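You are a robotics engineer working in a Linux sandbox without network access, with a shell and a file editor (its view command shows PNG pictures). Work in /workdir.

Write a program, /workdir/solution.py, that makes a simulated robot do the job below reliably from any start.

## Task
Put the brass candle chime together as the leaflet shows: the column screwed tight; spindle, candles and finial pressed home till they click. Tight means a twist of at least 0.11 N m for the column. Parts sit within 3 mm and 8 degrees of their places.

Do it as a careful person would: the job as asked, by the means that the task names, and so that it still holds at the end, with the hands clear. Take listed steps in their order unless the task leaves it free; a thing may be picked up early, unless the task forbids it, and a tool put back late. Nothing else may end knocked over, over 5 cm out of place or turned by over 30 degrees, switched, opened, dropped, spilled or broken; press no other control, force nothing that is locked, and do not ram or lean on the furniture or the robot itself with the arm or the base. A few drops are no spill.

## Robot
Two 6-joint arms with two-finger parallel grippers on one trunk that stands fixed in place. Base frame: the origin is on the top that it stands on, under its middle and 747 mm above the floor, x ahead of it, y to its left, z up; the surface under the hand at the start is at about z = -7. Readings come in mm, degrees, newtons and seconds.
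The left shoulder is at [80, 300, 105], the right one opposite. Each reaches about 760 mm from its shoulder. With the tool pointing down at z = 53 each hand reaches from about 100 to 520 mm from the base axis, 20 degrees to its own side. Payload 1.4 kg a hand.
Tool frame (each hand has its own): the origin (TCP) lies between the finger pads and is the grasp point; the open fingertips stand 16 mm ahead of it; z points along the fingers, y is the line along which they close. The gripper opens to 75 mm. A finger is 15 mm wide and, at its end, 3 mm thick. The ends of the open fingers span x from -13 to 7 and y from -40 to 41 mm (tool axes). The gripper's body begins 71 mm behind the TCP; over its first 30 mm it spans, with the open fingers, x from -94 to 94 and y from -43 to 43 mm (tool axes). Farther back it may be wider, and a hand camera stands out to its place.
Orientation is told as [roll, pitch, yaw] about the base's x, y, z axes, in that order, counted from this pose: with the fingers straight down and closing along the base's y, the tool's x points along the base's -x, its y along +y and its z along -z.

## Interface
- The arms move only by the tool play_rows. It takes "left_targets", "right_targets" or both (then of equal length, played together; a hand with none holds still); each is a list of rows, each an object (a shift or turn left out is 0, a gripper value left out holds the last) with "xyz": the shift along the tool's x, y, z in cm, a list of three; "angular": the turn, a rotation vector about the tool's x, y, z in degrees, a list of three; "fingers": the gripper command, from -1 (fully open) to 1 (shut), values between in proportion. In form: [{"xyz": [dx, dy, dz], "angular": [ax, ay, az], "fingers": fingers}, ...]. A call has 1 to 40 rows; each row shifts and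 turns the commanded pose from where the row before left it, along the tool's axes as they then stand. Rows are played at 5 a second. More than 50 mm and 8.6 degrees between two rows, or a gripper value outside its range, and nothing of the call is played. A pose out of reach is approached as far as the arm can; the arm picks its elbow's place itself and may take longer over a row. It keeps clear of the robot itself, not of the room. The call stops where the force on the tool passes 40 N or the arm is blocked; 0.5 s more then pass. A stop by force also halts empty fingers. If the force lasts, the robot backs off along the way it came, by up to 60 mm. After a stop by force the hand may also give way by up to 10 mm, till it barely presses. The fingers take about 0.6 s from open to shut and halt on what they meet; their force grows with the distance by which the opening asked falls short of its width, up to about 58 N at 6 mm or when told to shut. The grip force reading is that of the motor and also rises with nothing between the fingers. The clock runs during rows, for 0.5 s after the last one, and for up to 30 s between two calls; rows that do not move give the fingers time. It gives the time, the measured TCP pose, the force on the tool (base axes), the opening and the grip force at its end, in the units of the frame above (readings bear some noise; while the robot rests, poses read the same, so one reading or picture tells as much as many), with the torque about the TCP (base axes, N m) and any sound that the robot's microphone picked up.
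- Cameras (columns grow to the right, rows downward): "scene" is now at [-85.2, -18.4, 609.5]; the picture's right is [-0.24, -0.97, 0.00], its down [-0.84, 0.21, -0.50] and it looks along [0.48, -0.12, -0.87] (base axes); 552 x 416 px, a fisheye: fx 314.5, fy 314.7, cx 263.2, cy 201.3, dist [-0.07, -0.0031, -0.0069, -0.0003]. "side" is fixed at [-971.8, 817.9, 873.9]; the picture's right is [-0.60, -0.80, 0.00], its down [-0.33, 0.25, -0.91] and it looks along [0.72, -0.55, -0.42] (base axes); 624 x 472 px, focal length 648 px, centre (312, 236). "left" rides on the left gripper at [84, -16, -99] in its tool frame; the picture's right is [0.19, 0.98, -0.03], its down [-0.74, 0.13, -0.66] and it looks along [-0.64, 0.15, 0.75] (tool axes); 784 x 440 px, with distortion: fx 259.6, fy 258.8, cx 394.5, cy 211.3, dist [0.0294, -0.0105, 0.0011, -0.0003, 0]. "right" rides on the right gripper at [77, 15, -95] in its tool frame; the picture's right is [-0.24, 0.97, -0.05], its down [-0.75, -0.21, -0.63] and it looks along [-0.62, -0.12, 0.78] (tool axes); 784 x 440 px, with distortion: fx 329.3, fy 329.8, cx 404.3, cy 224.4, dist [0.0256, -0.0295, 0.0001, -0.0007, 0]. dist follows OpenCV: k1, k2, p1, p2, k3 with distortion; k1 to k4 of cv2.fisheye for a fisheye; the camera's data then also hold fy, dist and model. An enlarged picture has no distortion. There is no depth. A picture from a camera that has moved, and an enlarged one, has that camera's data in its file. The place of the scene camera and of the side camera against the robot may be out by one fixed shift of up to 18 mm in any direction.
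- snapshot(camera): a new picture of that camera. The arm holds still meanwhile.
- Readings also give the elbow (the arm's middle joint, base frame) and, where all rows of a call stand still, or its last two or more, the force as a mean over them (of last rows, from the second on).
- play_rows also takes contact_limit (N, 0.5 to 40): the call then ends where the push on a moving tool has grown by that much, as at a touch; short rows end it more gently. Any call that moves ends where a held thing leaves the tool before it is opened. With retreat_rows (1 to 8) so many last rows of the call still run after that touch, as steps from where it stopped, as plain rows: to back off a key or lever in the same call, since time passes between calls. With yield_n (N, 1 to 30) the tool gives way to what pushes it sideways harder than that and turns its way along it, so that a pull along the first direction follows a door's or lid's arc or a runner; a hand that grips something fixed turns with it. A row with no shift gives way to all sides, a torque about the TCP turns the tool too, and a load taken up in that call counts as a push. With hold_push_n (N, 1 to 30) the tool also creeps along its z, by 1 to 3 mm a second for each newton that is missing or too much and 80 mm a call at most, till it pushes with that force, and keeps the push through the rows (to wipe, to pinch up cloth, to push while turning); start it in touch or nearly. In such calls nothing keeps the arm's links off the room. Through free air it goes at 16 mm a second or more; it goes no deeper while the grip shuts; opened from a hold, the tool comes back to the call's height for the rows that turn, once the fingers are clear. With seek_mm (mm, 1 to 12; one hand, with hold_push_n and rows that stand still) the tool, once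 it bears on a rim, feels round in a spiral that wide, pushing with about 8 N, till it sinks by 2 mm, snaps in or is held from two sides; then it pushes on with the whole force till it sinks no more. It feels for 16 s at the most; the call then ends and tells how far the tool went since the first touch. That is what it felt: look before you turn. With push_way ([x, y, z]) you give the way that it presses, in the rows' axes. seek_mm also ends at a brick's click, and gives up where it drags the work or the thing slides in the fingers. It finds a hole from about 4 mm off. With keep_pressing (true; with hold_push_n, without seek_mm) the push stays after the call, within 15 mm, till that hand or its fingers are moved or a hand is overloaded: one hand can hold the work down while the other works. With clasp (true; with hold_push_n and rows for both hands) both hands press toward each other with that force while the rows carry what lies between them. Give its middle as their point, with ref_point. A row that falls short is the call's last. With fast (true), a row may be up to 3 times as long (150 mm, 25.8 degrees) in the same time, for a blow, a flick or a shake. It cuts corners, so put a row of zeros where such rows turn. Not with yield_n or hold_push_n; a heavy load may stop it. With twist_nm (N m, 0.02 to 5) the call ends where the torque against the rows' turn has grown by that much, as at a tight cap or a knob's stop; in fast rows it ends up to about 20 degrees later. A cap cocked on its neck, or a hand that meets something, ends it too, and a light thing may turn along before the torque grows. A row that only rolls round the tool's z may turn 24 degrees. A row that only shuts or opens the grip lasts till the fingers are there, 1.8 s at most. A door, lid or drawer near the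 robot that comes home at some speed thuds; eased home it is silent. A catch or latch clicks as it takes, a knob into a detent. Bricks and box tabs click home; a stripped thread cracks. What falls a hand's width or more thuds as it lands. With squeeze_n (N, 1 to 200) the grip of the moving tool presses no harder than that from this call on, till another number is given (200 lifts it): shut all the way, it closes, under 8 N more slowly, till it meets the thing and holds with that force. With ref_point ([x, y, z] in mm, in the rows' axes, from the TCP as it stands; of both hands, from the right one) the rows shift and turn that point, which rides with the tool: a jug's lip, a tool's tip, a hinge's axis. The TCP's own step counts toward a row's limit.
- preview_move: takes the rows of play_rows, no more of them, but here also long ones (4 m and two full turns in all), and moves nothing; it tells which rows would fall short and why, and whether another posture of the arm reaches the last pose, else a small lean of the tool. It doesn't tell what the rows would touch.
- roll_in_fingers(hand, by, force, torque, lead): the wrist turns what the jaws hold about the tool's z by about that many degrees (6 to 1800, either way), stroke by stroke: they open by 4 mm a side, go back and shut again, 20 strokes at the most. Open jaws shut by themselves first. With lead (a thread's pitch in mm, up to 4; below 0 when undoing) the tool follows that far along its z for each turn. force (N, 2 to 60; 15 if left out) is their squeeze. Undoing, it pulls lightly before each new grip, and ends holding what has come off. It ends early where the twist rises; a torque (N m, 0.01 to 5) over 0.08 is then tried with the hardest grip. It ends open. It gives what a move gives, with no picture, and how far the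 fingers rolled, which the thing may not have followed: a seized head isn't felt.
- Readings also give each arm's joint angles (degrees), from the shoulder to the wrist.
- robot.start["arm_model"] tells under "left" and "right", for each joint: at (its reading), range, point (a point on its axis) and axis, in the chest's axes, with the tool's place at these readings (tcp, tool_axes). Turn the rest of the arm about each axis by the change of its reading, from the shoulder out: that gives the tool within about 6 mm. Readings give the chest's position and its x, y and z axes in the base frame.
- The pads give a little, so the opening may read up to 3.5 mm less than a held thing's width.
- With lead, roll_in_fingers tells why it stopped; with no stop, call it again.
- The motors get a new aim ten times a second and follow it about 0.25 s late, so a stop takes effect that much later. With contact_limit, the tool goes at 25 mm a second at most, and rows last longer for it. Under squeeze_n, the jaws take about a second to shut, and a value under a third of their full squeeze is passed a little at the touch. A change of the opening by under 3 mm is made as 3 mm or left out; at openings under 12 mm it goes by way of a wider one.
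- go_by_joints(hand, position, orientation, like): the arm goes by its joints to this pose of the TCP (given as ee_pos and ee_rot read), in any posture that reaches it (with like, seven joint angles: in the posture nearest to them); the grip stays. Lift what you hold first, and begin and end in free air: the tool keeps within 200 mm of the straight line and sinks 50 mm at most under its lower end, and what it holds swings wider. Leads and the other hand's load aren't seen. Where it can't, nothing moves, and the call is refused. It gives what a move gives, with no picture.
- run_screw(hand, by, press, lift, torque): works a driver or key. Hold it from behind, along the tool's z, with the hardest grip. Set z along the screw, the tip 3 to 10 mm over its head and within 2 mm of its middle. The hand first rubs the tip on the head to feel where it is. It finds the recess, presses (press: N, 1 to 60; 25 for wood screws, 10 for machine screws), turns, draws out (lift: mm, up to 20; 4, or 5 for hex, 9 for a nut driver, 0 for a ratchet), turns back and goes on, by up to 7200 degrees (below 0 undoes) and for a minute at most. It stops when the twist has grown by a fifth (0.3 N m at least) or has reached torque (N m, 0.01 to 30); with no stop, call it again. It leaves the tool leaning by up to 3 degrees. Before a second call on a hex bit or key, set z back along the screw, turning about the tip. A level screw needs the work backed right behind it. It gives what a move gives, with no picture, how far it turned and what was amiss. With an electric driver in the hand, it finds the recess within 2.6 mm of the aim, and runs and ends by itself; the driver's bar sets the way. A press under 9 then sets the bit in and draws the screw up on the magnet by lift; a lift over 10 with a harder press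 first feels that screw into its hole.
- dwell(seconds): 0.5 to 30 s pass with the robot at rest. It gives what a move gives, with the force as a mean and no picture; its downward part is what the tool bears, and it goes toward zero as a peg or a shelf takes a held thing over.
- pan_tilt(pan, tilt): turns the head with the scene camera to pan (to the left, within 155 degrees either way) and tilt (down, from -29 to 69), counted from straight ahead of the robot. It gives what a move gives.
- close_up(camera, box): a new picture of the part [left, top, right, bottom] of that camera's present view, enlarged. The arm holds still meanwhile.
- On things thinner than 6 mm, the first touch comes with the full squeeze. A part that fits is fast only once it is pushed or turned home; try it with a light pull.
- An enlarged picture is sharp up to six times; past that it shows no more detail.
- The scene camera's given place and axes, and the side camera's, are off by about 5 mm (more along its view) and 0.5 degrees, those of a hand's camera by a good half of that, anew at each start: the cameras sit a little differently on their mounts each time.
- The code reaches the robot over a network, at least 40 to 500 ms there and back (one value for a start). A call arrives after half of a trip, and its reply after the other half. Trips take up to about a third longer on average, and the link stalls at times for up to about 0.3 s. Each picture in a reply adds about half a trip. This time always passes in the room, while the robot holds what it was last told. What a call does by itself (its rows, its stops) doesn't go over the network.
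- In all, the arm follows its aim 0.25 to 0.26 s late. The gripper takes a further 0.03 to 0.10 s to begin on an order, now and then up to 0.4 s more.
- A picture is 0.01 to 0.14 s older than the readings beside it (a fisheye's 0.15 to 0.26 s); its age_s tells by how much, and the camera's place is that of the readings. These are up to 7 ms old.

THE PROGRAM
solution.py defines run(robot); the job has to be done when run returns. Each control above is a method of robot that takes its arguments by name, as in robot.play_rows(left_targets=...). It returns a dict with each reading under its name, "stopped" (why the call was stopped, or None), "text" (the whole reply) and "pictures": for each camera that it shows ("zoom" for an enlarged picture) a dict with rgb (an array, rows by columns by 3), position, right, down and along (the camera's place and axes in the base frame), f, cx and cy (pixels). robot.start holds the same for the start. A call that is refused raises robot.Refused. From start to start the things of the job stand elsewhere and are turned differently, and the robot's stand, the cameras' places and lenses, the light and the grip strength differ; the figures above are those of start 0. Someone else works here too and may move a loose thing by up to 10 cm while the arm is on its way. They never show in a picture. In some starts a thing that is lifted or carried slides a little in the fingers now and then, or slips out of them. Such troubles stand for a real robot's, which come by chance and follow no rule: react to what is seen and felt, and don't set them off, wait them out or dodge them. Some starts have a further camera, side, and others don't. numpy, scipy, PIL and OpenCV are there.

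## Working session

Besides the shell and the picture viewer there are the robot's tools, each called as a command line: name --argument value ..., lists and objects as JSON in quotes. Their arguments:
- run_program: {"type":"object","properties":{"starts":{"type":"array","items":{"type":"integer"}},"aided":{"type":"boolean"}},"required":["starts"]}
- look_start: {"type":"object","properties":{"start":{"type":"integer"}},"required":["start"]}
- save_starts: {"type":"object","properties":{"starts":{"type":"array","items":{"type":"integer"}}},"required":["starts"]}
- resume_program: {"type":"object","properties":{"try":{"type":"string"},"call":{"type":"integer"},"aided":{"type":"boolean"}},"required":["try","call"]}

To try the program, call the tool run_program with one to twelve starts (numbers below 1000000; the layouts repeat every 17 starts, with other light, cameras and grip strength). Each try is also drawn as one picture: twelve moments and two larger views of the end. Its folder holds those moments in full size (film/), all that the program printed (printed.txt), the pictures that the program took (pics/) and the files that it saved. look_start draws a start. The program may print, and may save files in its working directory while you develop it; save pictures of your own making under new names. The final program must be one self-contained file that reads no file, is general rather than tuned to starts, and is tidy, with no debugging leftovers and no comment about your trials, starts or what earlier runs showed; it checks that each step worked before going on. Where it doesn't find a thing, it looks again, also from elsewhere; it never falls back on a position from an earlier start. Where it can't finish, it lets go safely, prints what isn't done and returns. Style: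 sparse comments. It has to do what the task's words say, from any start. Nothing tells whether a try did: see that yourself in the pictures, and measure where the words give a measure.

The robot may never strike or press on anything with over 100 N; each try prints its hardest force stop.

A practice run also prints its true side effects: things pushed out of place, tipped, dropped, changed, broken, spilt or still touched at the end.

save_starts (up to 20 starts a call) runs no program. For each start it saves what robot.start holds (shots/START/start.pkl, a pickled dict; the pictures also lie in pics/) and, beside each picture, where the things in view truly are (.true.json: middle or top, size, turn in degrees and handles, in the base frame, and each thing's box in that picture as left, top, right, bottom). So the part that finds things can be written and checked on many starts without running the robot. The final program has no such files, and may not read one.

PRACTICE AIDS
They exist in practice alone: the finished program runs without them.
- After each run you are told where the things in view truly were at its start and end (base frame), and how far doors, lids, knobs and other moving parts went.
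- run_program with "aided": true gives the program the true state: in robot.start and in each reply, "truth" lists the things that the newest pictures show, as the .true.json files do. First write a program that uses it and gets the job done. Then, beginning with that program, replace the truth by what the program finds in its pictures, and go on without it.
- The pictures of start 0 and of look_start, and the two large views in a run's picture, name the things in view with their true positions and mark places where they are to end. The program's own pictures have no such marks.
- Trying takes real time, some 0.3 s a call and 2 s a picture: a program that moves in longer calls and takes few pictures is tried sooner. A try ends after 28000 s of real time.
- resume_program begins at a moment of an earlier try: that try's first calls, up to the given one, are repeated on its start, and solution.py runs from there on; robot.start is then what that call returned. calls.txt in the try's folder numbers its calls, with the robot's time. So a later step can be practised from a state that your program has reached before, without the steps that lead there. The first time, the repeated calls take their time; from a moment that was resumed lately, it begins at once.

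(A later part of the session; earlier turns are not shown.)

```bash
cd /workdir && cat src/f_arm.py src/g_space.py
```

```text
from e_belief import *  # DEV


# ---------------------------------------------------------------- the arms

class Setback(Exception):
    """A step went wrong and may be tried again."""


def spin(axis, degrees):
    a = np.asarray(degrees, float) * RAD
    T = np.zeros((*a.shape, 4, 4))
    i, j = (axis + 1) % 3, (axis + 2) % 3
    T[..., axis, axis] = T[..., 3, 3] = 1
    T[..., i, i] = T[..., j, j] = np.cos(a)
    T[..., j, i] = np.sin(a)
    T[..., i, j] = -T[..., j, i]
    return T


def chain(root, q):
    """The frames of the six links and of the tool, for one posture or many."""
    frames, q = [root], np.asarray(q)
    for k, (shift, axis) in enumerate(JOINTS):
        step = spin(axis, q[..., k])
        step[..., :3, 3] = shift
        frames.append(frames[-1] @ step)
    return frames[1:] + [frames[-1] @ FLANGE]


def posture(root, T):
    """The elbow-up joint angles for one tool pose or many; NaN where out of reach."""
    W = inv(root) @ T @ inv(FLANGE)
    swivel = np.arctan2(W[..., 1, 3], W[..., 0, 3])
    W = spin(2, -swivel / RAD) @ W
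    pitch = np.arctan2(-W[..., 0, 0], -W[..., 2, 0]) + math.pi / 2
    side, roll = np.arcsin(np.clip(W[..., 1, 0], -1, 1)), np.arctan2(-W[..., 1, 2], W[..., 1, 1])
    upper, fore, wrist = JOINTS[2][0][2], norm(JOINTS[3][0]), JOINTS[4][0][0]
    out, up = W[..., 0, 3] - JOINTS[1][0][0] - wrist * np.cos(pitch), W[..., 2, 3] + wrist * np.sin(pitch)
    cos = (out ** 2 + up ** 2 - upper ** 2 - fore ** 2) / (2 * upper * fore)
    bend = np.arccos(np.where(abs(cos) < 0.985, cos, np.nan))
    shoulder = np.arctan2(out, up) - np.arctan2(fore * np.sin(bend), upper + fore * cos)
    elbow = bend - math.atan2(JOINTS[3][0][0], JOINTS[3][0][2])
    return np.stack([swivel, shoulder, elbow, pitch - shoulder - elbow, side, roll], -1) / RAD


def joint_twists(frames):
    """The twist that one radian of each joint gives, as columns."""
    axes = np.array([T[:3, axis] for T, (_, axis) in zip(frames, JOINTS)])
    return np.hstack([np.cross([T[:3, 3] for T in frames[:6]], axes), axes]).T


def gravity_torques(q):
    frames = chain(np.eye(4), q)
    weights = -9.81 * MASSES[:, None] * UP
    loads = np.hstack([weights, np.cross([apply(T, c) for T, c in zip(frames, MASS_CENTRES)], weights)])
    return (np.cumsum(loads[::-1], axis=0)[::-1] * joint_twists(frames).T).sum(1) / 1000


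class Arm:
    """One arm: its readings, the errors that lie between them and its true pose, and its moves."""
    USED = [0, 1, 3, 4, 5, 6]
    PLAY = np.array([0.11, 0.05, 0.05, 0.07, 0.08, 0.08])
    LASH = np.array([0, 0.06, 0.06, 0.1, 0.09, 0.06])

    def __init__(self, link, belief, side):
        self.link, self.belief, self.side = link, belief, side
        start, model = link.reading, link.reading['arm_model'][side]
        self.inward = 1 if side == 'right' else -1
        signs, zeros = np.array([self.inward, 1, 1, 1, -self.inward, self.inward]), np.array([0, 0, 90, 0, 90, 0])
        self.low, self.high = np.sort((np.array(model['range'])[self.USED].T - zeros) * signs, axis=0)
        self.mount = pose(p=np.add([*model['point'][0][:2], model['point'][1][2]], start['chest position']))
        self.root = Estimate(belief, self.mount, spread(2, (1, 1.3, 0.3)))
        self.bias = Estimate(belief, np.zeros(6), [0.7, 0.7, 0.7, 2.5, 2.5, 3.5])
        self.flex = Estimate(belief, np.array([0, 0.04, 0.05, 0.27, 0.5, 0.3]), [0.01, 0.01, 0.02, 0.04, 0.1, 0.2])
        self.play = Estimate(belief, np.zeros(6), self.PLAY)
        self.q, self.held, self.cached = None, None, None
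        self.read()
        self.aim = self.reported
        picture = start['pictures'][side]
        eye = inv(self.reported) @ camera_pose(picture)
        self.camera = Camera(belief, side, picture, eye, spread(3, 0.4), self)
        behind = apply(eye, (0, 0, -16))
        self.palm = Shape(blocks=[PALM_BLOCK, apply(eye, box((-13, 13), (-13, 13), (-29, -3))),
                                  drum((-30, 0, -122), behind, 6)])
        self.links = [Shape(blocks=blocks) for blocks in LINK_BLOCKS]
        self.fingers = [Shape(blocks=[b * (1, way, 1) for b in FINGER_BLOCKS]) for way in (1, -1)]

    def read(self):
        reading = self.link.reading
        turn = Rotation.from_euler('xyz', reading[self.side + '_ee_rot'], degrees=True).as_matrix()
        self.opening = reading[self.side + '_grip_width']
        self.force = np.array(reading[self.side + '_contact_force'])
        self.stands_at(pose(turn * (-1, 1, -1), reading[self.side + '_ee_pos']))

    def stands_at(self, reported):
        q = posture(self.mount, reported)
        if self.q is not None:
            self.shake(np.maximum(abs(q - self.q).max() / 25, [abs(q[0] - self.q[0]) / 0.6, 0, 0, 0, 0, 0]))
        self.q, self.reported, self.torques, self.cached = q, reported, gravity_torques(q), None

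    def shake(self, amount):
        """Lets the estimate of the play in the gears fade."""
        keep = np.exp(-np.asarray(amount))
        self.play.value = self.play.value * keep
        self.play.loosen(self.PLAY * np.sqrt(1 - keep ** 2), keep)

    def error(self, torques):
        return self.bias.value + self.flex.value * torques + self.LASH * np.tanh(torques / 0.03) + self.play.value

    def angles(self):
        return self.q + self.error(self.torques)

    def frames(self):
        values = [e.value for e in (self.root, self.bias, self.flex, self.play)]
        if self.cached is None or any(a is not b for a, b in zip(values, self.cached[0])):
            frames = chain(self.root.value, self.angles())
            self.cached = values, frames, joint_twists(frames) * RAD, twist_basis(np.eye(3), values[0][:3, 3])
        return self.cached[1]

    def pose(self):
        return self.frames()[-1]

    def twist(self):
        self.frames()
        joints, root = self.cached[2:]
        return self.belief.twist((self.root, root), (self.bias, joints), (self.play, joints),
                                 (self.flex, joints * self.torques))

    def tool_at(self, q):
        return chain(self.root.value, q)[-1]

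    def solve(self, T):
        return posture(self.root.value, T)

    def slack(self, q):
        """Degrees left to the nearest joint limit; below 0 for what can't be reached."""
        q = q - self.bias.value
        return np.nan_to_num(np.minimum(q - self.low, self.high - q).min(-1), nan=-99)

    def solids(self, frames=None, opening=None):
        frames = frames or self.frames()
        half = (self.opening if opening is None else opening) / 2
        fingers = [(shape, frames[-1] @ pose(p=way * half * Y)) for shape, way in zip(self.fingers, (1, -1))]
        return [*zip(self.links, frames), (self.palm, frames[-1]), *fingers]

    def rows_through(self, postures):
        """Rows that lead the commanded pose through these true postures."""
        rows = []
        for q in postures:
            goal = chain(self.mount, q - self.error(gravity_torques(q)))[-1]
            gap = offset(goal, self.aim)
            pieces = int(max(norm(gap[:3]) / 48, norm(gap[3:]) / RAD / 8.3)) + 1
            for T in [nudged(self.aim, gap * (k + 1) / pieces) for k in range(pieces)]:
                step, self.aim = inv(self.aim) @ T, pose(Rotation.from_matrix(T[:3, :3]).as_matrix(), T[:3, 3])
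                rows.append({'xyz': (step[:3, 3] / 10).tolist(), 'angular': (rotvec(step[:3, :3]) / RAD).tolist()})
        return rows

    def play_rows(self, rows, **options):
        for k in range(0, len(rows), 40):
            reply = self.link.call('play_rows', **{self.side + '_targets': rows[k:k + 40]}, **options)
            if reply['stopped']:
                self.aim = self.reported
                break
        return reply

    def follow(self, postures, **options):
        if np.isnan(postures).any():
            raise Setback(f'the {self.side} arm cannot reach there')
        reply = self.play_rows(self.rows_through(postures), **options)
        if reply['stopped']:
            raise Setback(f'the {self.side} arm was stopped: {reply["stopped"]}')
        return reply

    def open_to(self, opening, **options):
        rows = [{'fingers': float(np.clip(1 - 2 * opening / FULL_OPENING, -1, 1))}, {'xyz': [0, 0, 0]}]
        return self.play_rows(rows, **options)


class Link:
    """Passes calls on to the robot and keeps its newest readings."""

    def __init__(self, robot):
        self.robot, self.reading, self.arms = robot, robot.start, []

    def call(self, name, **arguments):
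        try:
            reply = getattr(self.robot, name)(**arguments)
        except self.robot.Refused as refusal:
            raise Setback(f'{name} was refused: {refusal}') from None
        if 'left_ee_pos' in reply:
            self.reading = reply
            for arm in self.arms:
                arm.read()
        return reply

    def enlarge(self, camera, corners):
        picture = self.call('close_up', camera=camera.name, box=[float(c) for c in corners])['pictures']['zoom']
        return View(camera, picture['rgb'], picture['f'], (picture['cx'] - 0.5, picture['cy'] - 0.5))

    def view(self, camera, points, margin):
        """A picture of these points and margin mm around them; None if they are out of the camera's sight."""
        local = apply(inv(camera.pose()), points)
        local = local[camera.lens.shows(local)]
        if len(local) < 0.2 * len(points):
            return None
        uv = camera.lens.pixels(np.vstack([local + margin * d for d in (X, -X, Y, -Y)]))
        middle, half = (uv.max(0) + uv.min(0)) / 2, np.maximum(np.ptp(uv, axis=0) / 2, camera.lens.size / 16)
        return self.enlarge(camera, np.clip([middle - half, middle + half], 0, camera.lens.size - 1).ravel())
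from f_arm import *  # DEV


# ---------------------------------------------------------------- keeping clear

LEVERS = np.array([7, 6.5, 5.5, 4, 3, 2.4])     # mm that the hand's parts go for a degree of each joint
HOME = np.array([0, -20, 0, 72, 0, 0.0])
FAR = 30


def travel(a, b):
    return norm((b - a) * LEVERS, axis=-1)


def line(a, b, step):
    gap = offset(b, a)
    count = int(max(norm(gap[:3]), 150 * norm(gap[3:])) / step) + 1
    return np.array([nudged(a, gap * (k + 1) / count) for k in range(count)])


class Space:
    """What one arm has to keep clear of. It may touch the target with its fingers, and mates with its load."""

    def __init__(self, cell, arm, opening=None, target=None, mates=(), alone=False):
        self.cell, self.arm = cell, arm
        self.opening = arm.opening if opening is None else opening
        self.load = arm.held and apply(arm.held.local(), arm.held.shape.skin)
        self.target = target and target.skin()
        clouds = [(apply(T, shape.skin), 22, None) for other in cell.arms if other is not arm
                  for shape, T in other.solids()[:1 if alone else None]]
        clouds += [(FIXED.skin, 4, None), *[(points, 0, None) for points in cell.clutter]]
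        clouds += [(b.skin(), 8 * (b.kind is LEAFLET), b) for b in cell.bodies
                   if b.known and b not in (target, arm.held)]
        self.points = np.vstack([c[0] for c in clouds])
        self.margins = np.concatenate([np.full(len(c[0]), c[1]) for c in clouds])
        self.foreign = np.concatenate([np.full(len(c[0]), c[2] not in mates) for c in clouds])
        self.columns = np.ascontiguousarray(self.points.T)

    @cached_property
    def tree(self):
        return cKDTree(self.points[self.foreign])

    def load_clearance(self, points):
        distance, index = self.tree.query(points, distance_upper_bound=2 * FAR)
        near = np.isfinite(distance)
        return (distance[near] - self.margins[self.foreign][index[near]]).min(initial=FAR)

    def clearance(self, q):
        """The least room round the arm in mm, up to FAR."""
        if self.arm.slack(q) < 1:
            return -FAR
        frames = chain(self.arm.root.value, q)
        solids = self.arm.solids(frames, self.opening)
        corners = [apply(T, shape.corners) for shape, T in solids]
        low = np.vstack(corners[2:])
        room = min(FAR, (low[:, 2] - self.cell.floor(low)).min())
        for (shape, T), points in zip(solids[1:], corners[1:]):
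            near = ((self.columns > points.min(0)[:, None] - FAR) & (self.columns < points.max(0)[:, None] + FAR)).all(0)
            if near.any():
                room = min(room, (shape.distance(apply(inv(T), self.points[near])) - self.margins[near]).min())
        hand = np.vstack(corners[-3:])
        if self.load is not None:
            load = apply(frames[-1], self.load)
            room = min(room, self.load_clearance(load), (load[:, 2] - self.cell.floor(load)).min())
            hand = np.vstack([hand, load[::4]])
        for shape, T in solids[:3]:
            room = min(room, shape.distance(apply(inv(T), hand)).min() - 6)
        if self.target is not None:
            for shape, T in solids[-3:]:
                room = min(room, 3 * shape.distance(apply(inv(T), self.target)).min())
        return room

    def along(self, poses):
        return min(self.clearance(q) for q in self.arm.solve(np.array(poses)))

    def above(self, q):
        """Postures with the tool higher up, leaning outward where it has to."""
        T = self.arm.tool_at(q)
        sideways = np.cross(heading(q[0]), UP)
        for rise, back in ((35, 0), (80, 0), (140, 0), (200, 30), (60, 60)):
            shift = rise * UP - back * heading(q[0])
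            tries = self.arm.solve(np.array([nudged(T, np.r_[shift, sideways * a * RAD]) for a in range(0, 60, 8)]))
            yield from tries[self.arm.slack(tries) > 3][:1]

    def route(self, start, goal):
        """Postures that lead from start to goal by clear, straight steps of the joints; None if there are none."""
        ends = [(q, self.clearance(q) - 1.5) for q in (start, goal)]

        def free(q):
            return self.clearance(q) > min(14, *(room + 0.1 * travel(q, end) for end, room in ends))

        def open_between(a, b):
            steps = np.linspace(a, b, int(travel(a, b) / 16) + 3)[1:-1]
            return all(map(free, steps[len(steps) // 2::4])) and all(map(free, steps))

        if open_between(start, goal):
            return [start, goal]
        seeds = [*self.above(start), *self.above(goal)]
        seeds += [HOME + q * (1, 0, 0, 0, keep, 1) for q in np.linspace(start, goal, 3) for keep in (0, 1)]
        nodes, checked = [start, goal, *filter(free, seeds)], {}
        for scatter in (8, 15, 25, 35):
            cost = travel(np.array(nodes)[:, None], np.array(nodes)) + 20
            for _ in range(60):
                for (i, j), passable in checked.items():
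                    cost[i, j] = cost[j, i] = cost[i, j] * passable
                came, way = dijkstra(cost, indices=1, return_predecessors=True)[1], [0]
                while came[way[-1]] >= 0:
                    way.append(came[way[-1]])
                if len(way) == 1:
                    break
                for i, j in map(sorted, zip(way, way[1:])):
                    if (i, j) not in checked:
                        checked[i, j] = open_between(nodes[i], nodes[j])
                    if not checked[i, j]:
                        break
                else:
                    return [nodes[i] for i in way]
            nodes += filter(free, [q + self.cell.rng.normal(0, scatter, 6) for q in seeds + 4 * [start, goal]])
        return None


def paced(way, stride=42):
    """Postures along a route, one for each row, easing in and out."""
    marks = np.r_[0, np.cumsum([max(travel(a, b), 5.2 * abs(b - a).max()) + 1e-6 for a, b in zip(way, way[1:])])]
    count = int(marks[-1] / stride) + 4
    speed = np.minimum(np.minimum(np.arange(count), np.arange(count)[::-1]) + 0.6, 3.2)
    places = np.cumsum(speed) / speed.sum() * marks[-1]
    return np.column_stack([np.interp(places, marks, joint) for joint in np.transpose(way)])
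```

```bash
cd /workdir && cat src/i_cell.py src/dev.py solution.py tools/ed.py tools/mont.py tools/summ.py
```

```text
from g_space import *  # DEV
import dev  # DEV


# ---------------------------------------------------------------- the workplace: looking and moving about

FINGERTIP = np.array([4.5, 1.4, 15.5])


class Cell:
    def __init__(self, robot):
        self.link, self.belief, self.rng = Link(robot), Belief(), np.random.default_rng(1)
        self.arms = self.link.arms = [Arm(self.link, self.belief, side) for side in ('left', 'right')]
        self.bodies = [Body(self.belief, kind) for kind in (
            LEAFLET, BASE, PARTS_BOARD, CANDLE_BOARD, FAN, CAROUSEL, COLUMN, *[CANDLE] * 4, FINIAL, BELL, BELL, SPINDLE)]
        self.base, self.boards = self.bodies[1], self.bodies[2:4]
        self.clutter = []
        self.link.call('pan_tilt', pan=0, tilt=55)
        picture = self.link.call('snapshot', camera='scene')['pictures']['scene']
        self.head = Camera(self.belief, 'scene', picture, camera_pose(picture), spread(10, 0.6))

    def all(self, kind):
        return [b for b in self.bodies if b.kind is kind]

    def other(self, arm):
        return self.arms[arm is self.arms[0]]

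    def table(self):
        return self.base.point(0)[2]

    def floor(self, points):
        """The height of the table or board under each point."""
        height = np.zeros(len(points))
        for b in self.boards:
            if b.known:
                height[(abs(apply(inv(b.pose()), points)[:, :2]) < b.shape.cage[-1, :2] + 2).all(1)] = BOARD_Z
        return self.table() + height

    def solids(self, but=(), arms=None):
        found = [(b.shape, b.pose()) for b in self.bodies if b.known and b not in but]
        return found + [s for arm in (self.arms if arms is None else arms) for s in arm.solids()]

    def doubt(self, body, camera):
        """Covariance of the body's middle and turn against the camera."""
        J = np.linalg.solve(twist_basis(np.eye(3), body.middle()), body.twist() - camera.twist())
        return J @ self.belief.cov @ J.T

    def traces(self, views, body, T=None):
        solids = self.solids([body])
        found = [Trace(view, body, body.pose() if T is None else T, solids) for view in views if view]
        return [t for t in found if len(t) >= 20]

    def go(self, arm, q, **allowed):
        way = Space(self, arm, **allowed).route(arm.angles(), q)
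        if way is None:
            raise Setback(f'no clear way for the {arm.side} arm')
        arm.follow([*paced(way), q])

    def park(self, arm):
        self.go(arm, HOME + (-80 * arm.inward, 10, 0, 0, 0, 0))

    def viewpoints(self, arm, middle, near, far, low, high, count=4000):
        """Random postures whose camera sees the middle past the fingers, with the ways from it to the camera."""
        def draw(a, b):
            return self.rng.uniform(a, b, count)
        outward = spin(2, draw(0, 360)) @ spin(1, 90 - draw(low, high))
        eyes = outward @ spin(0, 180) @ spin(2, draw(0, 360)) @ spin(1, draw(-30, 30)) @ spin(0, draw(-24, -8))
        eyes[:, :3, 3] = middle + outward[:, :3, 2] * draw(near, far)[:, None]
        q = arm.solve(eyes @ inv(arm.camera.local()))
        good = (arm.slack(q) > 5) & (abs(q[:, 4]) < 65)
        return q[good], eyes[good, :3, 3] - middle

    def sees(self, arm, q, points, but=(), solids=None):
        """The share of the points that the arm's camera would see from the posture q."""
        frames = chain(arm.root.value, q)
        eye = frames[-1] @ arm.camera.local()
        solids = self.solids(but, [self.other(arm)]) if solids is None else solids
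        shown = arm.camera.lens.shows(apply(inv(eye), points), 12)
        return (shown & unhidden(points, eye[:3, 3], solids + arm.solids(frames))).mean()

    def go_to_best(self, arm, postures, costs, test):
        """Takes the cheapest posture that is clear, passes the test and can be got to."""
        space, failures = Space(self, arm), 0
        for q in postures[np.argsort(costs)[:300]]:
            if failures < 3 and space.clearance(q) > 22 and test(q):
                way = space.route(arm.angles(), q)
                if way:
                    arm.follow([*paced(way), q])
                    return True
                failures += 1
        return False

    def rise(self):
        for arm in self.arms:
            T = arm.pose()
            way = arm.solve(np.array([T, nudged(T, np.r_[0, 0, 50, 0, -14 * RAD, 0])]))
            arm.follow(paced([*way, HOME, HOME + (-80 * arm.inward, 10, 0, 0, 0, 0)]))

    def sight_base(self, camera):
        """Ties a camera to the base."""
        doubt = self.doubt(self.base, camera) + np.diag(spread(0.7, 0.2) ** 2)
        views = [self.link.view(camera, self.base.skin(), 5 + 2 * math.sqrt(doubt.diagonal()[:3].max()))]
        traces = self.traces(views, self.base)
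        if not traces:
            return False
        T = max((search(traces, self.base.pose(), doubt, self.rng) for _ in range(2)), key=lambda s: s[1])[0]
        dev.log('sight', camera.name, offset(T, self.base.pose())[:3], np.sqrt(doubt.diagonal()[:3]))  # DEV
        saved, traces = self.belief.save(), self.traces(views, self.base, T)
        fit(self.belief, traces, {self.base: T})
        dev.show(traces, 'base')  # DEV
        if traces[0].support < 0.5:
            self.belief.restore(saved)
        return traces[0].support >= 0.5

    def calibrate(self, arm):
        """Learns the arm's errors by looking at the base from postures that differ widely."""
        postures, _ = self.viewpoints(arm, self.base.point(25), 190, 400, 28, 85, 12000)
        tools = arm.tool_at(postures)[:, :3, 3]
        postures = postures[(tools[:, 2] > self.table() + 150) & (tools[:, 2] < 300)]
        marks, visited, good = self.base.skin()[::25], [], 0
        while good < 6 and len(visited) < 12:
            costs = 0.05 * travel(postures, arm.angles())
            if visited:
                costs -= norm((postures[:, None] - visited) * (1.5, 1, 1, 1, 1, 0.7), axis=2).min(1)
            if not self.go_to_best(arm, postures, costs, lambda q: self.sees(arm, q, marks, [self.base]) > 0.75):
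                break
            visited.append(arm.angles())
            good += self.sight_base(arm.camera)
        if good < 4:
            raise Setback(f'the {arm.side} camera could not be tied to the base')

    def panorama(self):
        """One sharp picture of the whole table, joined from the head's enlarged ones."""
        f, (left, top, right, bottom) = 800, (-1.02, -0.6, 1.02, 0.44)
        centre = -f * np.array([left, top])
        rgb = np.zeros((round(f * (bottom - top)), round(f * (right - left)), 3), np.uint8)
        for xs, ys in [((-0.6, 0.6), (top, 0))] + [((x - 0.34, x + 0.34), (-0.24, 0.42)) for x in (-0.66, 0.66, 0)]:
            uv = self.head.lens.pixels(box(np.linspace(*xs, 5), np.linspace(*ys, 5), [1]))
            tile = self.link.enlarge(self.head, np.clip([uv.min(0), uv.max(0)], 0, self.head.lens.size - 1).ravel())
            warp = np.column_stack([np.eye(2) * f / tile.f, centre - tile.centre * f / tile.f])
            cv2.warpAffine(tile.rgb, warp, rgb.shape[1::-1], rgb, cv2.INTER_CUBIC, cv2.BORDER_TRANSPARENT)
        return View(self.head, rgb, f, centre)
"""Development aids; never part of the final program."""
import os,pickle,time,copy,resource
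import numpy as np, cv2
cv2.setNumThreads(1)
np.set_printoptions(precision=2,suppress=True,linewidth=200)
S=dict(n=0,k=0,t0=time.time(),truth={},sim=0,out='.',echo=False,views=[])
def fmt(x):
    if isinstance(x,(float,np.floating)): return '%.2f'%x
    if isinstance(x,(list,tuple)): return '['+' '.join(fmt(y) for y in x)+']'
    return str(x)
def log(*a):
    s='%d|%d|%d '%(S['n'],time.time()-S['t0'],time.process_time())+' '.join(fmt(x) for x in a)
    if S['echo']: print(s)
    else: open(S['out']+'/log.txt','a').write(s+'\n')
def draw(traces):
    ims={}
    for t in traces:
        im=ims.setdefault(id(t.view),np.ascontiguousarray(t.view.rgb[...,::-1]))
        uv=t.pixels(t.body.pose())[0]
        for a,h in zip(uv,getattr(t,'hits',np.ones(len(uv)))): cv2.circle(im,tuple((a*16).clip(-1e6,1e6).astype(int)),14,(0,255,0) if h else (255,0,255),-1,16,4)
    return list(ims.values())
def show(traces,tag):
    S['k']+=1; ims=draw(traces)
    log('  fit',tag,'#%d'%S['k'],' '.join('%s/%s:%.2f(%d)'%(t.view.camera.name[0],t.body.kind.name[:4],t.support,len(t)) for t in traces))
    if ims:
        os.makedirs(S['out']+'/dbg',exist_ok=True)
        im=np.hstack([cv2.resize(i,(i.shape[1]*443//i.shape[0],443),interpolation=cv2.INTER_AREA) for i in ims])
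        cv2.imwrite(S['out']+'/dbg/%03d_c%d_%s.jpg'%(S['k'],S['n'],tag.replace(' ','_')),im,[1,88])
class Tap:
    """Counts calls and records replies."""
    def __init__(s,robot):
        s.start=robot.start; s.Refused=robot.Refused; s._r=robot; S['truth']=robot.start.get('truth')
        s._f=open('replies.pkl','wb'); s._rec('start',{},robot.start)
    def _rec(s,name,k,r):
        r=dict(r)
        if 'pictures' in r: r['pictures']={c:dict(p,rgb=p['rgb'].shape) for c,p in r['pictures'].items()}
        pickle.dump((S['n'],name,k,r),s._f); s._f.flush()
    def __getattr__(s,name):
        if name.startswith('_'): raise AttributeError(name)
        def f(**k):
            S['n']+=1
            try: r=getattr(s._r,name)(**k)
            except s.Refused as e: log('REFUSED',name,e); s._rec(name,k,{'refused':str(e)}); raise
            s._rec(name,k,r)
            if r.get('truth'): S['truth']=r['truth']
            odd=[l for l in r['text'].split('\n') if not l.startswith(('left_','right_','time_s','chest','head pan','taken')) and 'joints allow' not in l and 'of its own' not in l]
            if odd or r['stopped']: log('  >>',name,r['stopped'],odd)
            return r
        return f
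def mem(): return resource.getrusage(resource.RUSAGE_SELF).ru_maxrss//1024
import sys,pickle,json,glob,os; sys.path.insert(0,'/workdir/src')
from i_cell import *
def run(robot):
    n=int(os.getcwd().split('start')[-1])
    c=Cell(dev.Tap(robot)); head0=c.head.pose(); c.rise(); v=c.panorama()
    cv2.imwrite('pano.png',v.rgb[...,::-1])
    truth=c.link.call('snapshot',camera='scene')['truth']
    for a in c.arms: c.link.view(a.camera,apply(a.pose(),box([4],[-40,40],[15])),12)
    left=list(truth)
    for b in c.bodies:
        t=[t for t in left if t['name'].endswith(b.kind.name)]
        if not t: continue
        t=t[0]; left.remove(t)
        R=rot(UP*(t['yaw']+90*(b.kind is LEAFLET))*RAD)
        p=np.array(t['centre'])-R@b.shape.middle
        if b.kind is LEAFLET: p=p-R@[29,0,0]
        if b in c.boards: p[2]=t['foot_top_z'][0]
        b.put(pose(R,p),spread(10,(0.01,0.01,2))); b.known=True
    c.sight_base(c.head)
    for a in c.arms:
        c.calibrate(a); c.park(a)
        dev.log(a.side,'root',offset(a.root.value,a.mount)/spread(1,1),'bias',a.bias.value,'flex',a.flex.value)
    dev.log('base',c.base.pose()[:3,3]+50*UP-[t for t in truth if t['name']=='chime base'][0]['centre'],'head',offset(c.head.pose(),head0)/spread(1,1),dev.mem())
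    pickle.dump(dict(f=v.f,centre=v.centre,head0=head0,head=c.head.pose(),base=c.base.pose(),truth=truth),open('pano.pkl','wb'))
def sub(f,a,b,n=1):
    f='/workdir/src/'+f if '/' not in f else f
    s=open(f).read(); assert s.count(a)>=1,('missing',f,a); assert n==0 or s.count(a)==n,('count',s.count(a),f,a); open(f,'w').write(s.replace(a,b))
def redef(f,name,text):
    """replace def/class `name` (as the header begins, e.g. 'def fit(') by text"""
    f='/workdir/src/'+f if '/' not in f else f
    L=open(f).read().split('\n'); I=[i for i,l in enumerate(L) if l.strip().startswith(name)]; assert len(I)==1,(name,I)
    i=I[0]; ind=len(L[i])-len(L[i].lstrip()); j=i+1
    while j<len(L) and (not L[j].strip() or len(L[j])-len(L[j].lstrip())>ind): j+=1
    while not L[j-1].strip(): j-=1
    if not text.strip():
        while j<len(L) and not L[j].strip(): j+=1
        L[i:j]=[]
    else: L[i:j]=text.strip('\n').split('\n')
    open(f,'w').write('\n'.join(L))
import sys,cv2,numpy as np
def mont(files,out,cols,scale=1.0,label=True):
    ims=[]
    for f in files:
        im=cv2.imread(f) if isinstance(f,str) else f
        if scale!=1: im=cv2.resize(im,None,fx=scale,fy=scale,interpolation=cv2.INTER_AREA if scale<1 else cv2.INTER_CUBIC)
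        if label and isinstance(f,str):
            t='/'.join(f.split('/')[-3:]).replace('pics/','').replace('.png','')
            cv2.putText(im,t,(3,12),0,0.4,(0,0,0),3);cv2.putText(im,t,(3,12),0,0.4,(255,255,255),1)
        ims.append(im)
    h=max(i.shape[0] for i in ims);w=max(i.shape[1] for i in ims)
    rows=(len(ims)+cols-1)//cols
    M=np.zeros((rows*h,cols*w,3),np.uint8)
    for k,i in enumerate(ims): M[k//cols*h:k//cols*h+i.shape[0],k%cols*w:k%cols*w+i.shape[1]]=i
    cv2.imwrite(out,M)
if __name__=='__main__':
    mont(sys.argv[4:],sys.argv[1],int(sys.argv[2]),float(sys.argv[3]))
import json,glob,pickle,sys
for s in map(int,sys.argv[1:]):
    T={}
    for f in sorted(glob.glob(f'shots/{s}/pics/*.true.json')):
        d=json.load(open(f))
        d=d if isinstance(d,list) else d.get('things',d)
        for t in d:
            T[(t['name'],tuple(t.get('centre',[0])))]=t
    st=pickle.load(open(f'shots/{s}/start.pkl','rb'))
    print('==',s,list(st['pictures']),st['head pan, tilt'],st['left_ee_pos'],st['right_ee_pos'])
    print('; '.join(f"{k[0].replace('chime ','')} {[int(x) for x in k[1]]} y{t.get('yaw',0):.0f}"+(f" TILT{t['tilt']}" if t.get('tilt') else '') for k,t in sorted(T.items())))
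```

View /workdir/runs/008_start17/pano.png

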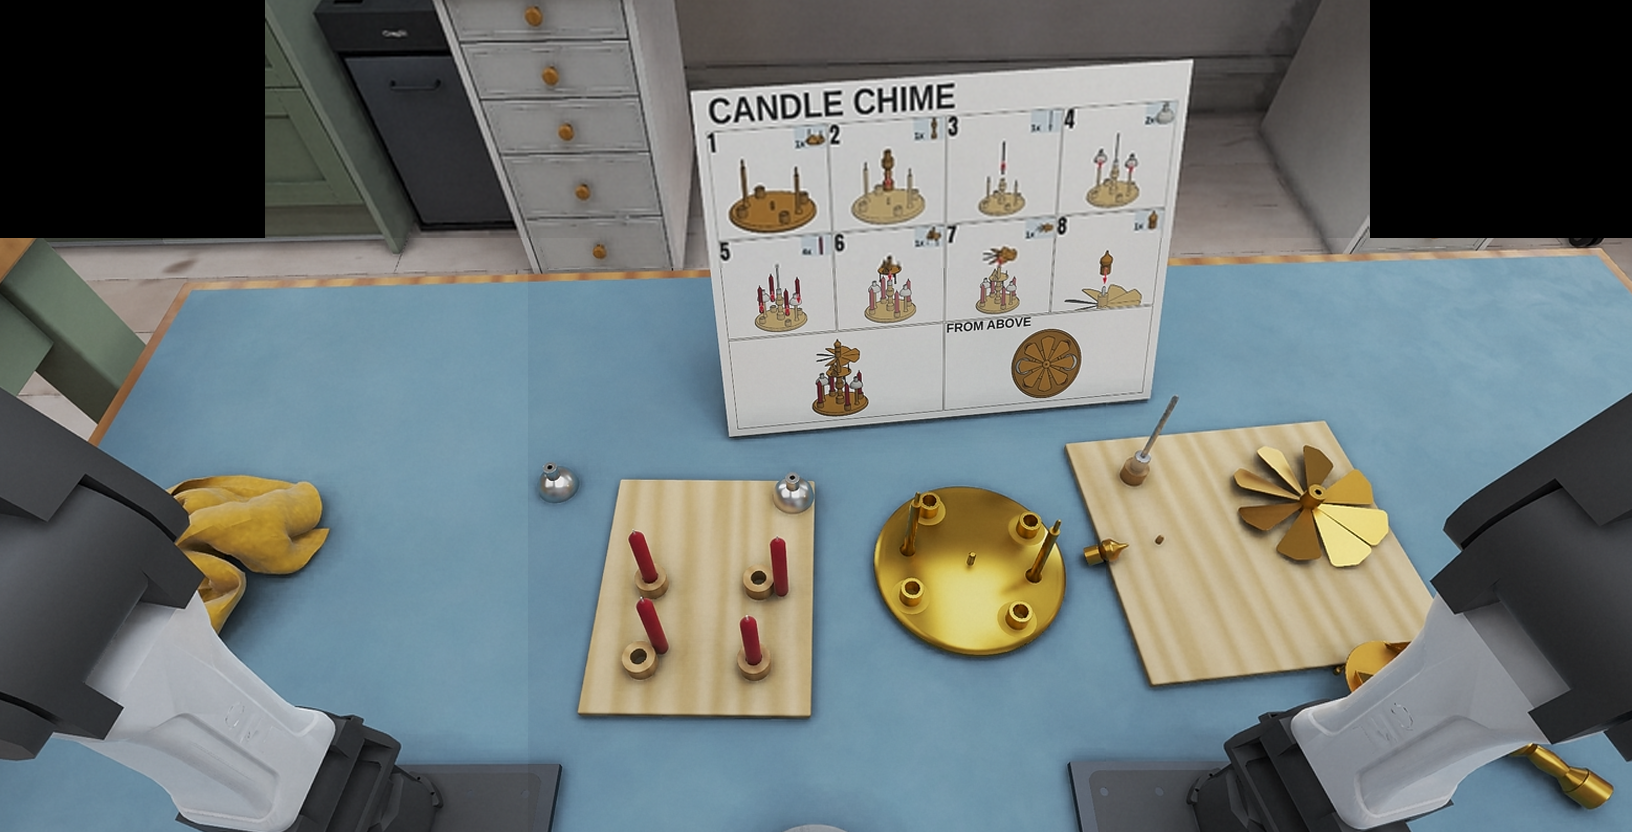

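```bash
cd /workdir && cat runs/008_start17/log.txt; ls runs/008_start17 runs/008_start17/dbg runs/008_start17/pics; python3 tools/mont.py v/m.jpg 4 0.5 runs/008_start17/dbg/*.jpg
```

```text
12|17|0 sight scene [-4.1   0.93  7.08] [15.45 15.8  14.67]
12|17|0   fit base #1 s/base:0.82(260)
14|22|0 sight left [-6.31  3.81  5.08] [18.1  13.25 20.17]
14|22|0   fit base #2 l/base:0.82(260)
17|33|0 sight left [  6.29   7.6  -12.06] [9.55 7.05 9.74]
17|33|0   fit base #3 l/base:0.80(259)
19|38|1 sight left [ 1.56 -0.35  5.6 ] [2.12 2.75 4.66]
19|38|1   fit base #4 l/base:0.86(237)
21|45|1 sight left [-2.95 -2.4  -1.53] [2.25 1.54 1.99]
21|45|1   fit base #5 l/base:0.79(260)
23|49|1 sight left [1.13 0.54 1.44] [1.32 1.17 1.33]
23|49|1   fit base #6 l/base:0.68(250)
25|55|1 sight left [ 1.22  1.65 -0.8 ] [1.45 0.96 1.06]
25|55|1   fit base #7 l/base:0.78(252)
27|64|1 left root [-1.21 -0.13  0.49 -0.08 -0.95 -0.09] bias [-0.43  0.38  0.18 -3.52  2.29 -1.99] flex [0.   0.04 0.05 0.29 0.47 0.29]
29|68|1 sight right [-26.39 -19.41 -18.11] [15.34 13.88 17.8 ]
29|68|1   fit base #8 r/base:0.78(258)
32|80|1 sight right [ -8.38  -7.75 -10.76] [10.23 10.91  7.83]
32|80|1   fit base #9 r/base:0.15(201)
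35|91|1 sight right [-16.86  43.15  10.7 ] [5.55 7.54 6.29]
35|91|1   fit base #10 r/base:0.35(252)
37|97|1 sight right [10.67 41.16 16.22] [10.15  9.51  5.51]
37|97|1   fit base #11 r/base:0.83(243)
39|102|1 sight right [-12.5   19.05   0.52] [2.65 3.99 1.28]
39|102|1   fit base #12 r/base:0.89(259)
41|107|1 sight right [-0.07 -2.1   1.77] [1.57 1.6  1.28]
41|107|2   fit base #13 r/base:0.83(252)
43|111|2 sight right [ 3.08  0.03 -0.17] [1.02 1.18 1.53]
43|111|2   fit base #14 r/base:0.18(196)
46|122|2 sight right [ 4.96 -1.72  5.27] [1.23 1.   1.54]
46|122|2   fit base #15 r/base:0.53(219)
48|127|2 sight right [1.48 0.5  1.33] [0.98 1.02 0.97]
48|127|2   fit base #16 r/base:0.75(260)
49|132|2 right root [ 6.65  1.46 -4.87 -0.49 -1.38 -0.48] bias [-2.23  0.65 -0.42  5.14  2.15 -2.28] flex [0.   0.03 0.05 0.32 0.31 0.32]
49|132|2 base [-9.14 -5.7   4.09] head [ 4.95  3.7  -5.6   0.12  0.24 -2.11] 135
runs/008_start17:
calls.txt
dbg
film
film.png
log.txt
pano.pkl
pano.png
pics
printed.txt
replies.pkl
solution.py

runs/008_start17/dbg:
001_c12_base.jpg
002_c14_base.jpg
003_c17_base.jpg
004_c19_base.jpg
005_c21_base.jpg
006_c23_base.jpg
007_c25_base.jpg
008_c29_base.jpg
009_c32_base.jpg
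010_c35_base.jpg
011_c37_base.jpg
012_c39_base.jpg
013_c41_base.jpg
014_c43_base.jpg
015_c46_base.jpg
016_c48_base.jpg

runs/008_start17/pics:
000_left.json
000_left.png
000_right.json
000_right.png
000_scene.json
000_scene.png
000_side.json
000_side.png
002_scene.json
002_scene.png
007_zoom.json
007_zoom.png
008_zoom.json
008_zoom.png
009_zoom.json
009_zoom.png
010_zoom.json
010_zoom.png
011_scene.json
011_scene.png
012_zoom.json
012_zoom.png
013_zoom.json
013_zoom.png
014_zoom.json
014_zoom.png
017_zoom.json
017_zoom.png
021_zoom.json
021_zoom.png
024_zoom.json
024_zoom.png
027_zoom.json
027_zoom.png
029_zoom.json
029_zoom.png
032_zoom.json
032_zoom.png
038_zoom.json
038_zoom.png
042_zoom.json
042_zoom.png
046_zoom.json
046_zoom.png
049_zoom.json
049_zoom.png
052_zoom.json
052_zoom.png
054_zoom.json
054_zoom.png
057_zoom.json
057_zoom.png
061_zoom.json
061_zoom.png
064_zoom.json
064_zoom.png
```

View /workdir/v/m.jpg

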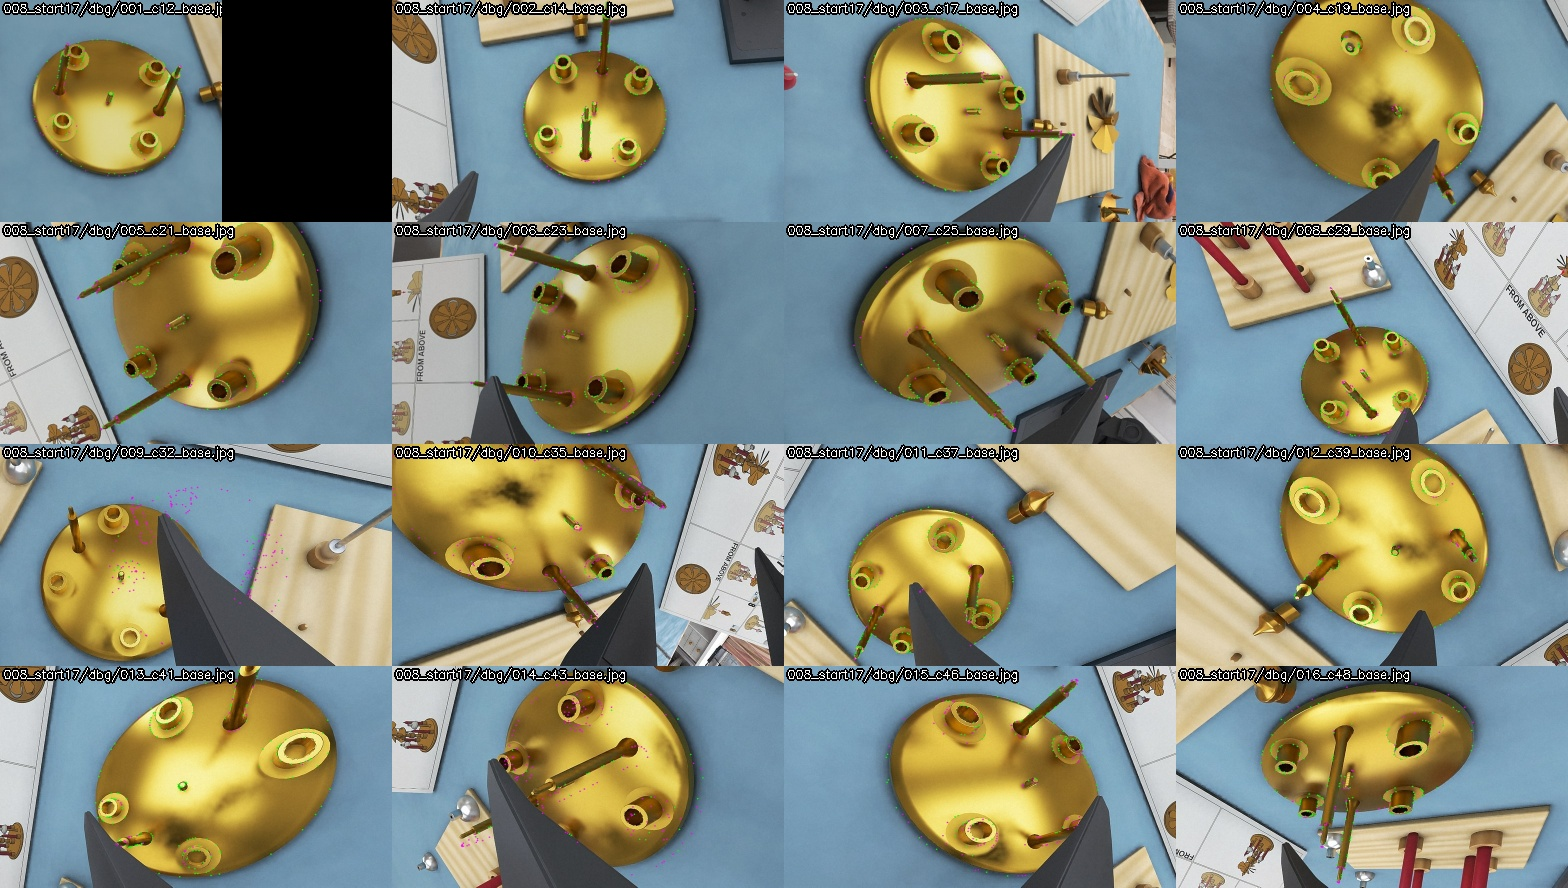

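```bash
cd /workdir && cat exp/t_cal.py exp/util.py; head -30 runs/008_start17/calls.txt; cat runs/008_start17/printed.txt; cat runs/008_start17/pics/042_zoom.json
```

```text
import sys,pickle,time; sys.path[:0]=['/workdir/src','/workdir/tools']
from f_arm import *
from mont import mont
np.set_printoptions(precision=2,suppress=True,linewidth=170)
run=sys.argv[1]; n=run.split('start')[1]
L=pickle.load(open(run+'/log.pkl','rb')); st=pickle.load(open(f'shots/{n}/start.pkl','rb'))
import json; tr=[t for t in json.load(open(f'shots/{n}/pics/000_scene.true.json'))['things'] if t['name']=='chime base'][0]
class R: start=st
link=Link(R); B=Belief(); arm=Arm(link,B,'right'); base=Body(B,BASE); rng=np.random.default_rng(0)
head=Camera(B,'scene',st['pictures']['scene'],camera_pose(L[1]['pic']),spread(12,0.7))
base.put(pose(rot(UP*tr['yaw']*RAD),np.array(tr['centre'])-50*UP),spread(8,(0.01,0.01,2)))
def V(cam,p): return View(cam,cv2.imdecode(p['rgb'],1)[...,::-1],p['f'],(p['cx']-.5,p['cy']-.5))
ims=[];t0=time.time();k=0
for i,e in enumerate(L):
    if e['tag']!='cal' or i%8!=7: continue
    link.reading=e['read'];arm.read();p=e['pic'];K=np.array([[p['f'],0,p['cx']-.5],[0,p['fy'],p['cy']-.5],[0,0,1]]);K2=K.copy();K2[1,1]=p['f']
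    v=View(arm.camera,cv2.undistort(cv2.imdecode(p['rgb'],1)[...,::-1],K,np.array(p['dist']),None,K2),p['f'],K[:2,2])
    t=Trace(v,base,base.pose(),arm.solids())
    if t.share<0.35: continue
    J=np.linalg.inv(twist_basis(np.eye(3),base.middle()))@(base.twist()-arm.camera.twist())
    T,s=search([t],base.pose(),J@B.cov@J.T+np.diag(spread(.5,.2)**2),rng);d=offset(T,base.pose())
    t=Trace(v,base,T,arm.solids());fit(B,[t],{base:T});print(i,round(t.share,2),round(s,2),round(t.support,2),d[:3],arm.bias.value,arm.play.value)
    hv=V(head,L[i+1]['pic']);t2=Trace(hv,base,base.pose(),arm.solids())
    if t2.share>0.3:
        J=np.linalg.inv(twist_basis(np.eye(3),base.middle()))@(base.twist()-head.twist())
        T,s=search([t2],base.pose(),J@B.cov@J.T+np.diag(spread(.5,.2)**2),rng);t2=Trace(hv,base,T,arm.solids());fit(B,[t2],{base:T});print('   head',t2.support)
print(time.time()-t0,base.pose()[:3,3],tr['centre'],offset(arm.root.value,arm.mount)*[1,1,1,57,57,57],offset(head.pose(),camera_pose(L[1]['pic']))*[1,1,1,57,57,57])
link.reading=st;arm.read();ims=[]
for cam in('scene','side'):
    p=st['pictures'][cam];C=camera_pose(p)
    if cam=='scene': C=nudged(C,offset(head.pose(),camera_pose(L[1]['pic'])))
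    im=cv2.resize(p['rgb'][...,::-1],None,fx=3,fy=3,interpolation=cv2.INTER_CUBIC);ln=Lens(p)
    for blocks,T in list(zip(LINK_BLOCKS,arm.frames()))+[(FIXED_BLOCKS,np.eye(4))]:
        for b in blocks: cv2.polylines(im,[cv2.convexHull((3*ln.pixels(apply(inv(C)@T,b))).astype(np.int32))],True,(0,255,0),1)
    u=(3*ln.pixels(apply(inv(C),[150,-200,150]))).astype(int);ims.append(im[max(u[1]-550,0):u[1]+400,max(u[0]-400,0):u[0]+400])
mont(ims,'v/a.png',2)
import sys,pickle,time; sys.path.insert(0,'/workdir/exp')
from kin0 import *
class Bot:
    def __init__(s,robot):
        s.r=robot; s.last=robot.start; s.ch={k:Chain(robot.start,k) for k in('left','right')}
        s.cmd={k:read_pose(robot.start,k) for k in s.ch}; s.log=[]; s.n=0
    def call(s,name,**k):
        r=getattr(s.r,name)(**k); s.n+=1
        if 'time_s' in r: s.last=r
        return r
    def rows(s,side,Ts):
        out=[]
        for T in Ts:
            D=inv(s.cmd[side])@T
            out.append({'xyz':(D[:3,3]/10).tolist(),'angular':(rotvec(D[:3,:3])/RAD).tolist()}); s.cmd[side]=T
        return out
    def goq(s,side,q):
        c=s.ch[side]; q0=read_q(s.last,side); q=np.array(q,float)
        n=int(np.abs(q-q0).sum()/7)+2
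        rows=s.rows(side,[c.fk(q0+(q-q0)*t) for t in np.linspace(0,1,n+1)[1:]])+[{}]*2
        for i in range(0,len(rows),40):
            r=s.call('play_rows',**{side+'_targets':[dict({'xyz':[0,0,0]},**x) for x in rows[i:i+40]]})
            if r['stopped']: print('STOP',r['stopped']); s.cmd[side]=read_pose(r,side); return
    def pic(s,cam,box=None,tag=''):
        r=s.call('snapshot',camera=cam) if box is None else s.call('close_up',camera=cam,box=[float(b) for b in box])
        p=dict(list(r['pictures'].values())[0]); p['rgb']=cv2.imencode('.png',p['rgb'][...,::-1])[1]
        e=dict(cam=cam,tag=tag,n=s.n,pic=p,read={k:v for k,v in s.last.items() if k not in('pictures','text')},cmd=dict(s.cmd),box=box)
        s.log.append(e); return p
    def save(s): pickle.dump(s.log,open('log.pkl','wb'))
def project(p,P):
    d=(np.atleast_2d(P)-p['position'])@np.column_stack([p['right'],p['down'],p['along']])
    K=np.array([[p['f'],0,p['cx']],[0,p.get('fy',p['f']),p['cy']],[0,0,1]])
    if p.get('model')=='fisheye': return cv2.fisheye.projectPoints(d[None],np.zeros(3),np.zeros(3),K,np.array(p['dist']))[0][0]
    return cv2.projectPoints(d,np.zeros(3),np.zeros(3),K,np.array(p.get('dist',[0]*5),float))[0][:,0]
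def campose(p): return pose(Rotation.from_matrix(np.column_stack([p['right'],p['down'],p['along']])).as_matrix(),p['position'])
1 1.6 s pan_tilt
2 1.6 s snapshot
3 7.1 s play_rows
4 12.5 s play_rows
5 12.6 s close_up
6 12.7 s close_up
7 12.9 s close_up
8 13.1 s close_up
9 13.3 s snapshot
10 13.4 s close_up
11 13.5 s close_up
12 13.7 s close_up
13 18.8 s play_rows
14 18.9 s close_up
15 27.7 s play_rows
16 30.5 s play_rows
17 30.6 s close_up
18 36.5 s play_rows
19 36.6 s close_up
20 43.8 s play_rows
21 43.9 s close_up
22 48.6 s play_rows
23 48.7 s close_up
24 55.8 s play_rows
25 55.9 s close_up
26 64.7 s play_rows
27 66.7 s play_rows
28 71.3 s play_rows
29 71.4 s close_up
30 80.1 s play_rows
{"position": [149.0, -176.8, 400.7], "right": [0.4039, -0.873, -0.2732], "down": [-0.9076, -0.345, -0.2393], "along": [0.1147, 0.3446, -0.9317], "f": 791.9, "cx": 105.3, "cy": 328.9, "age_s": 0.025}
```

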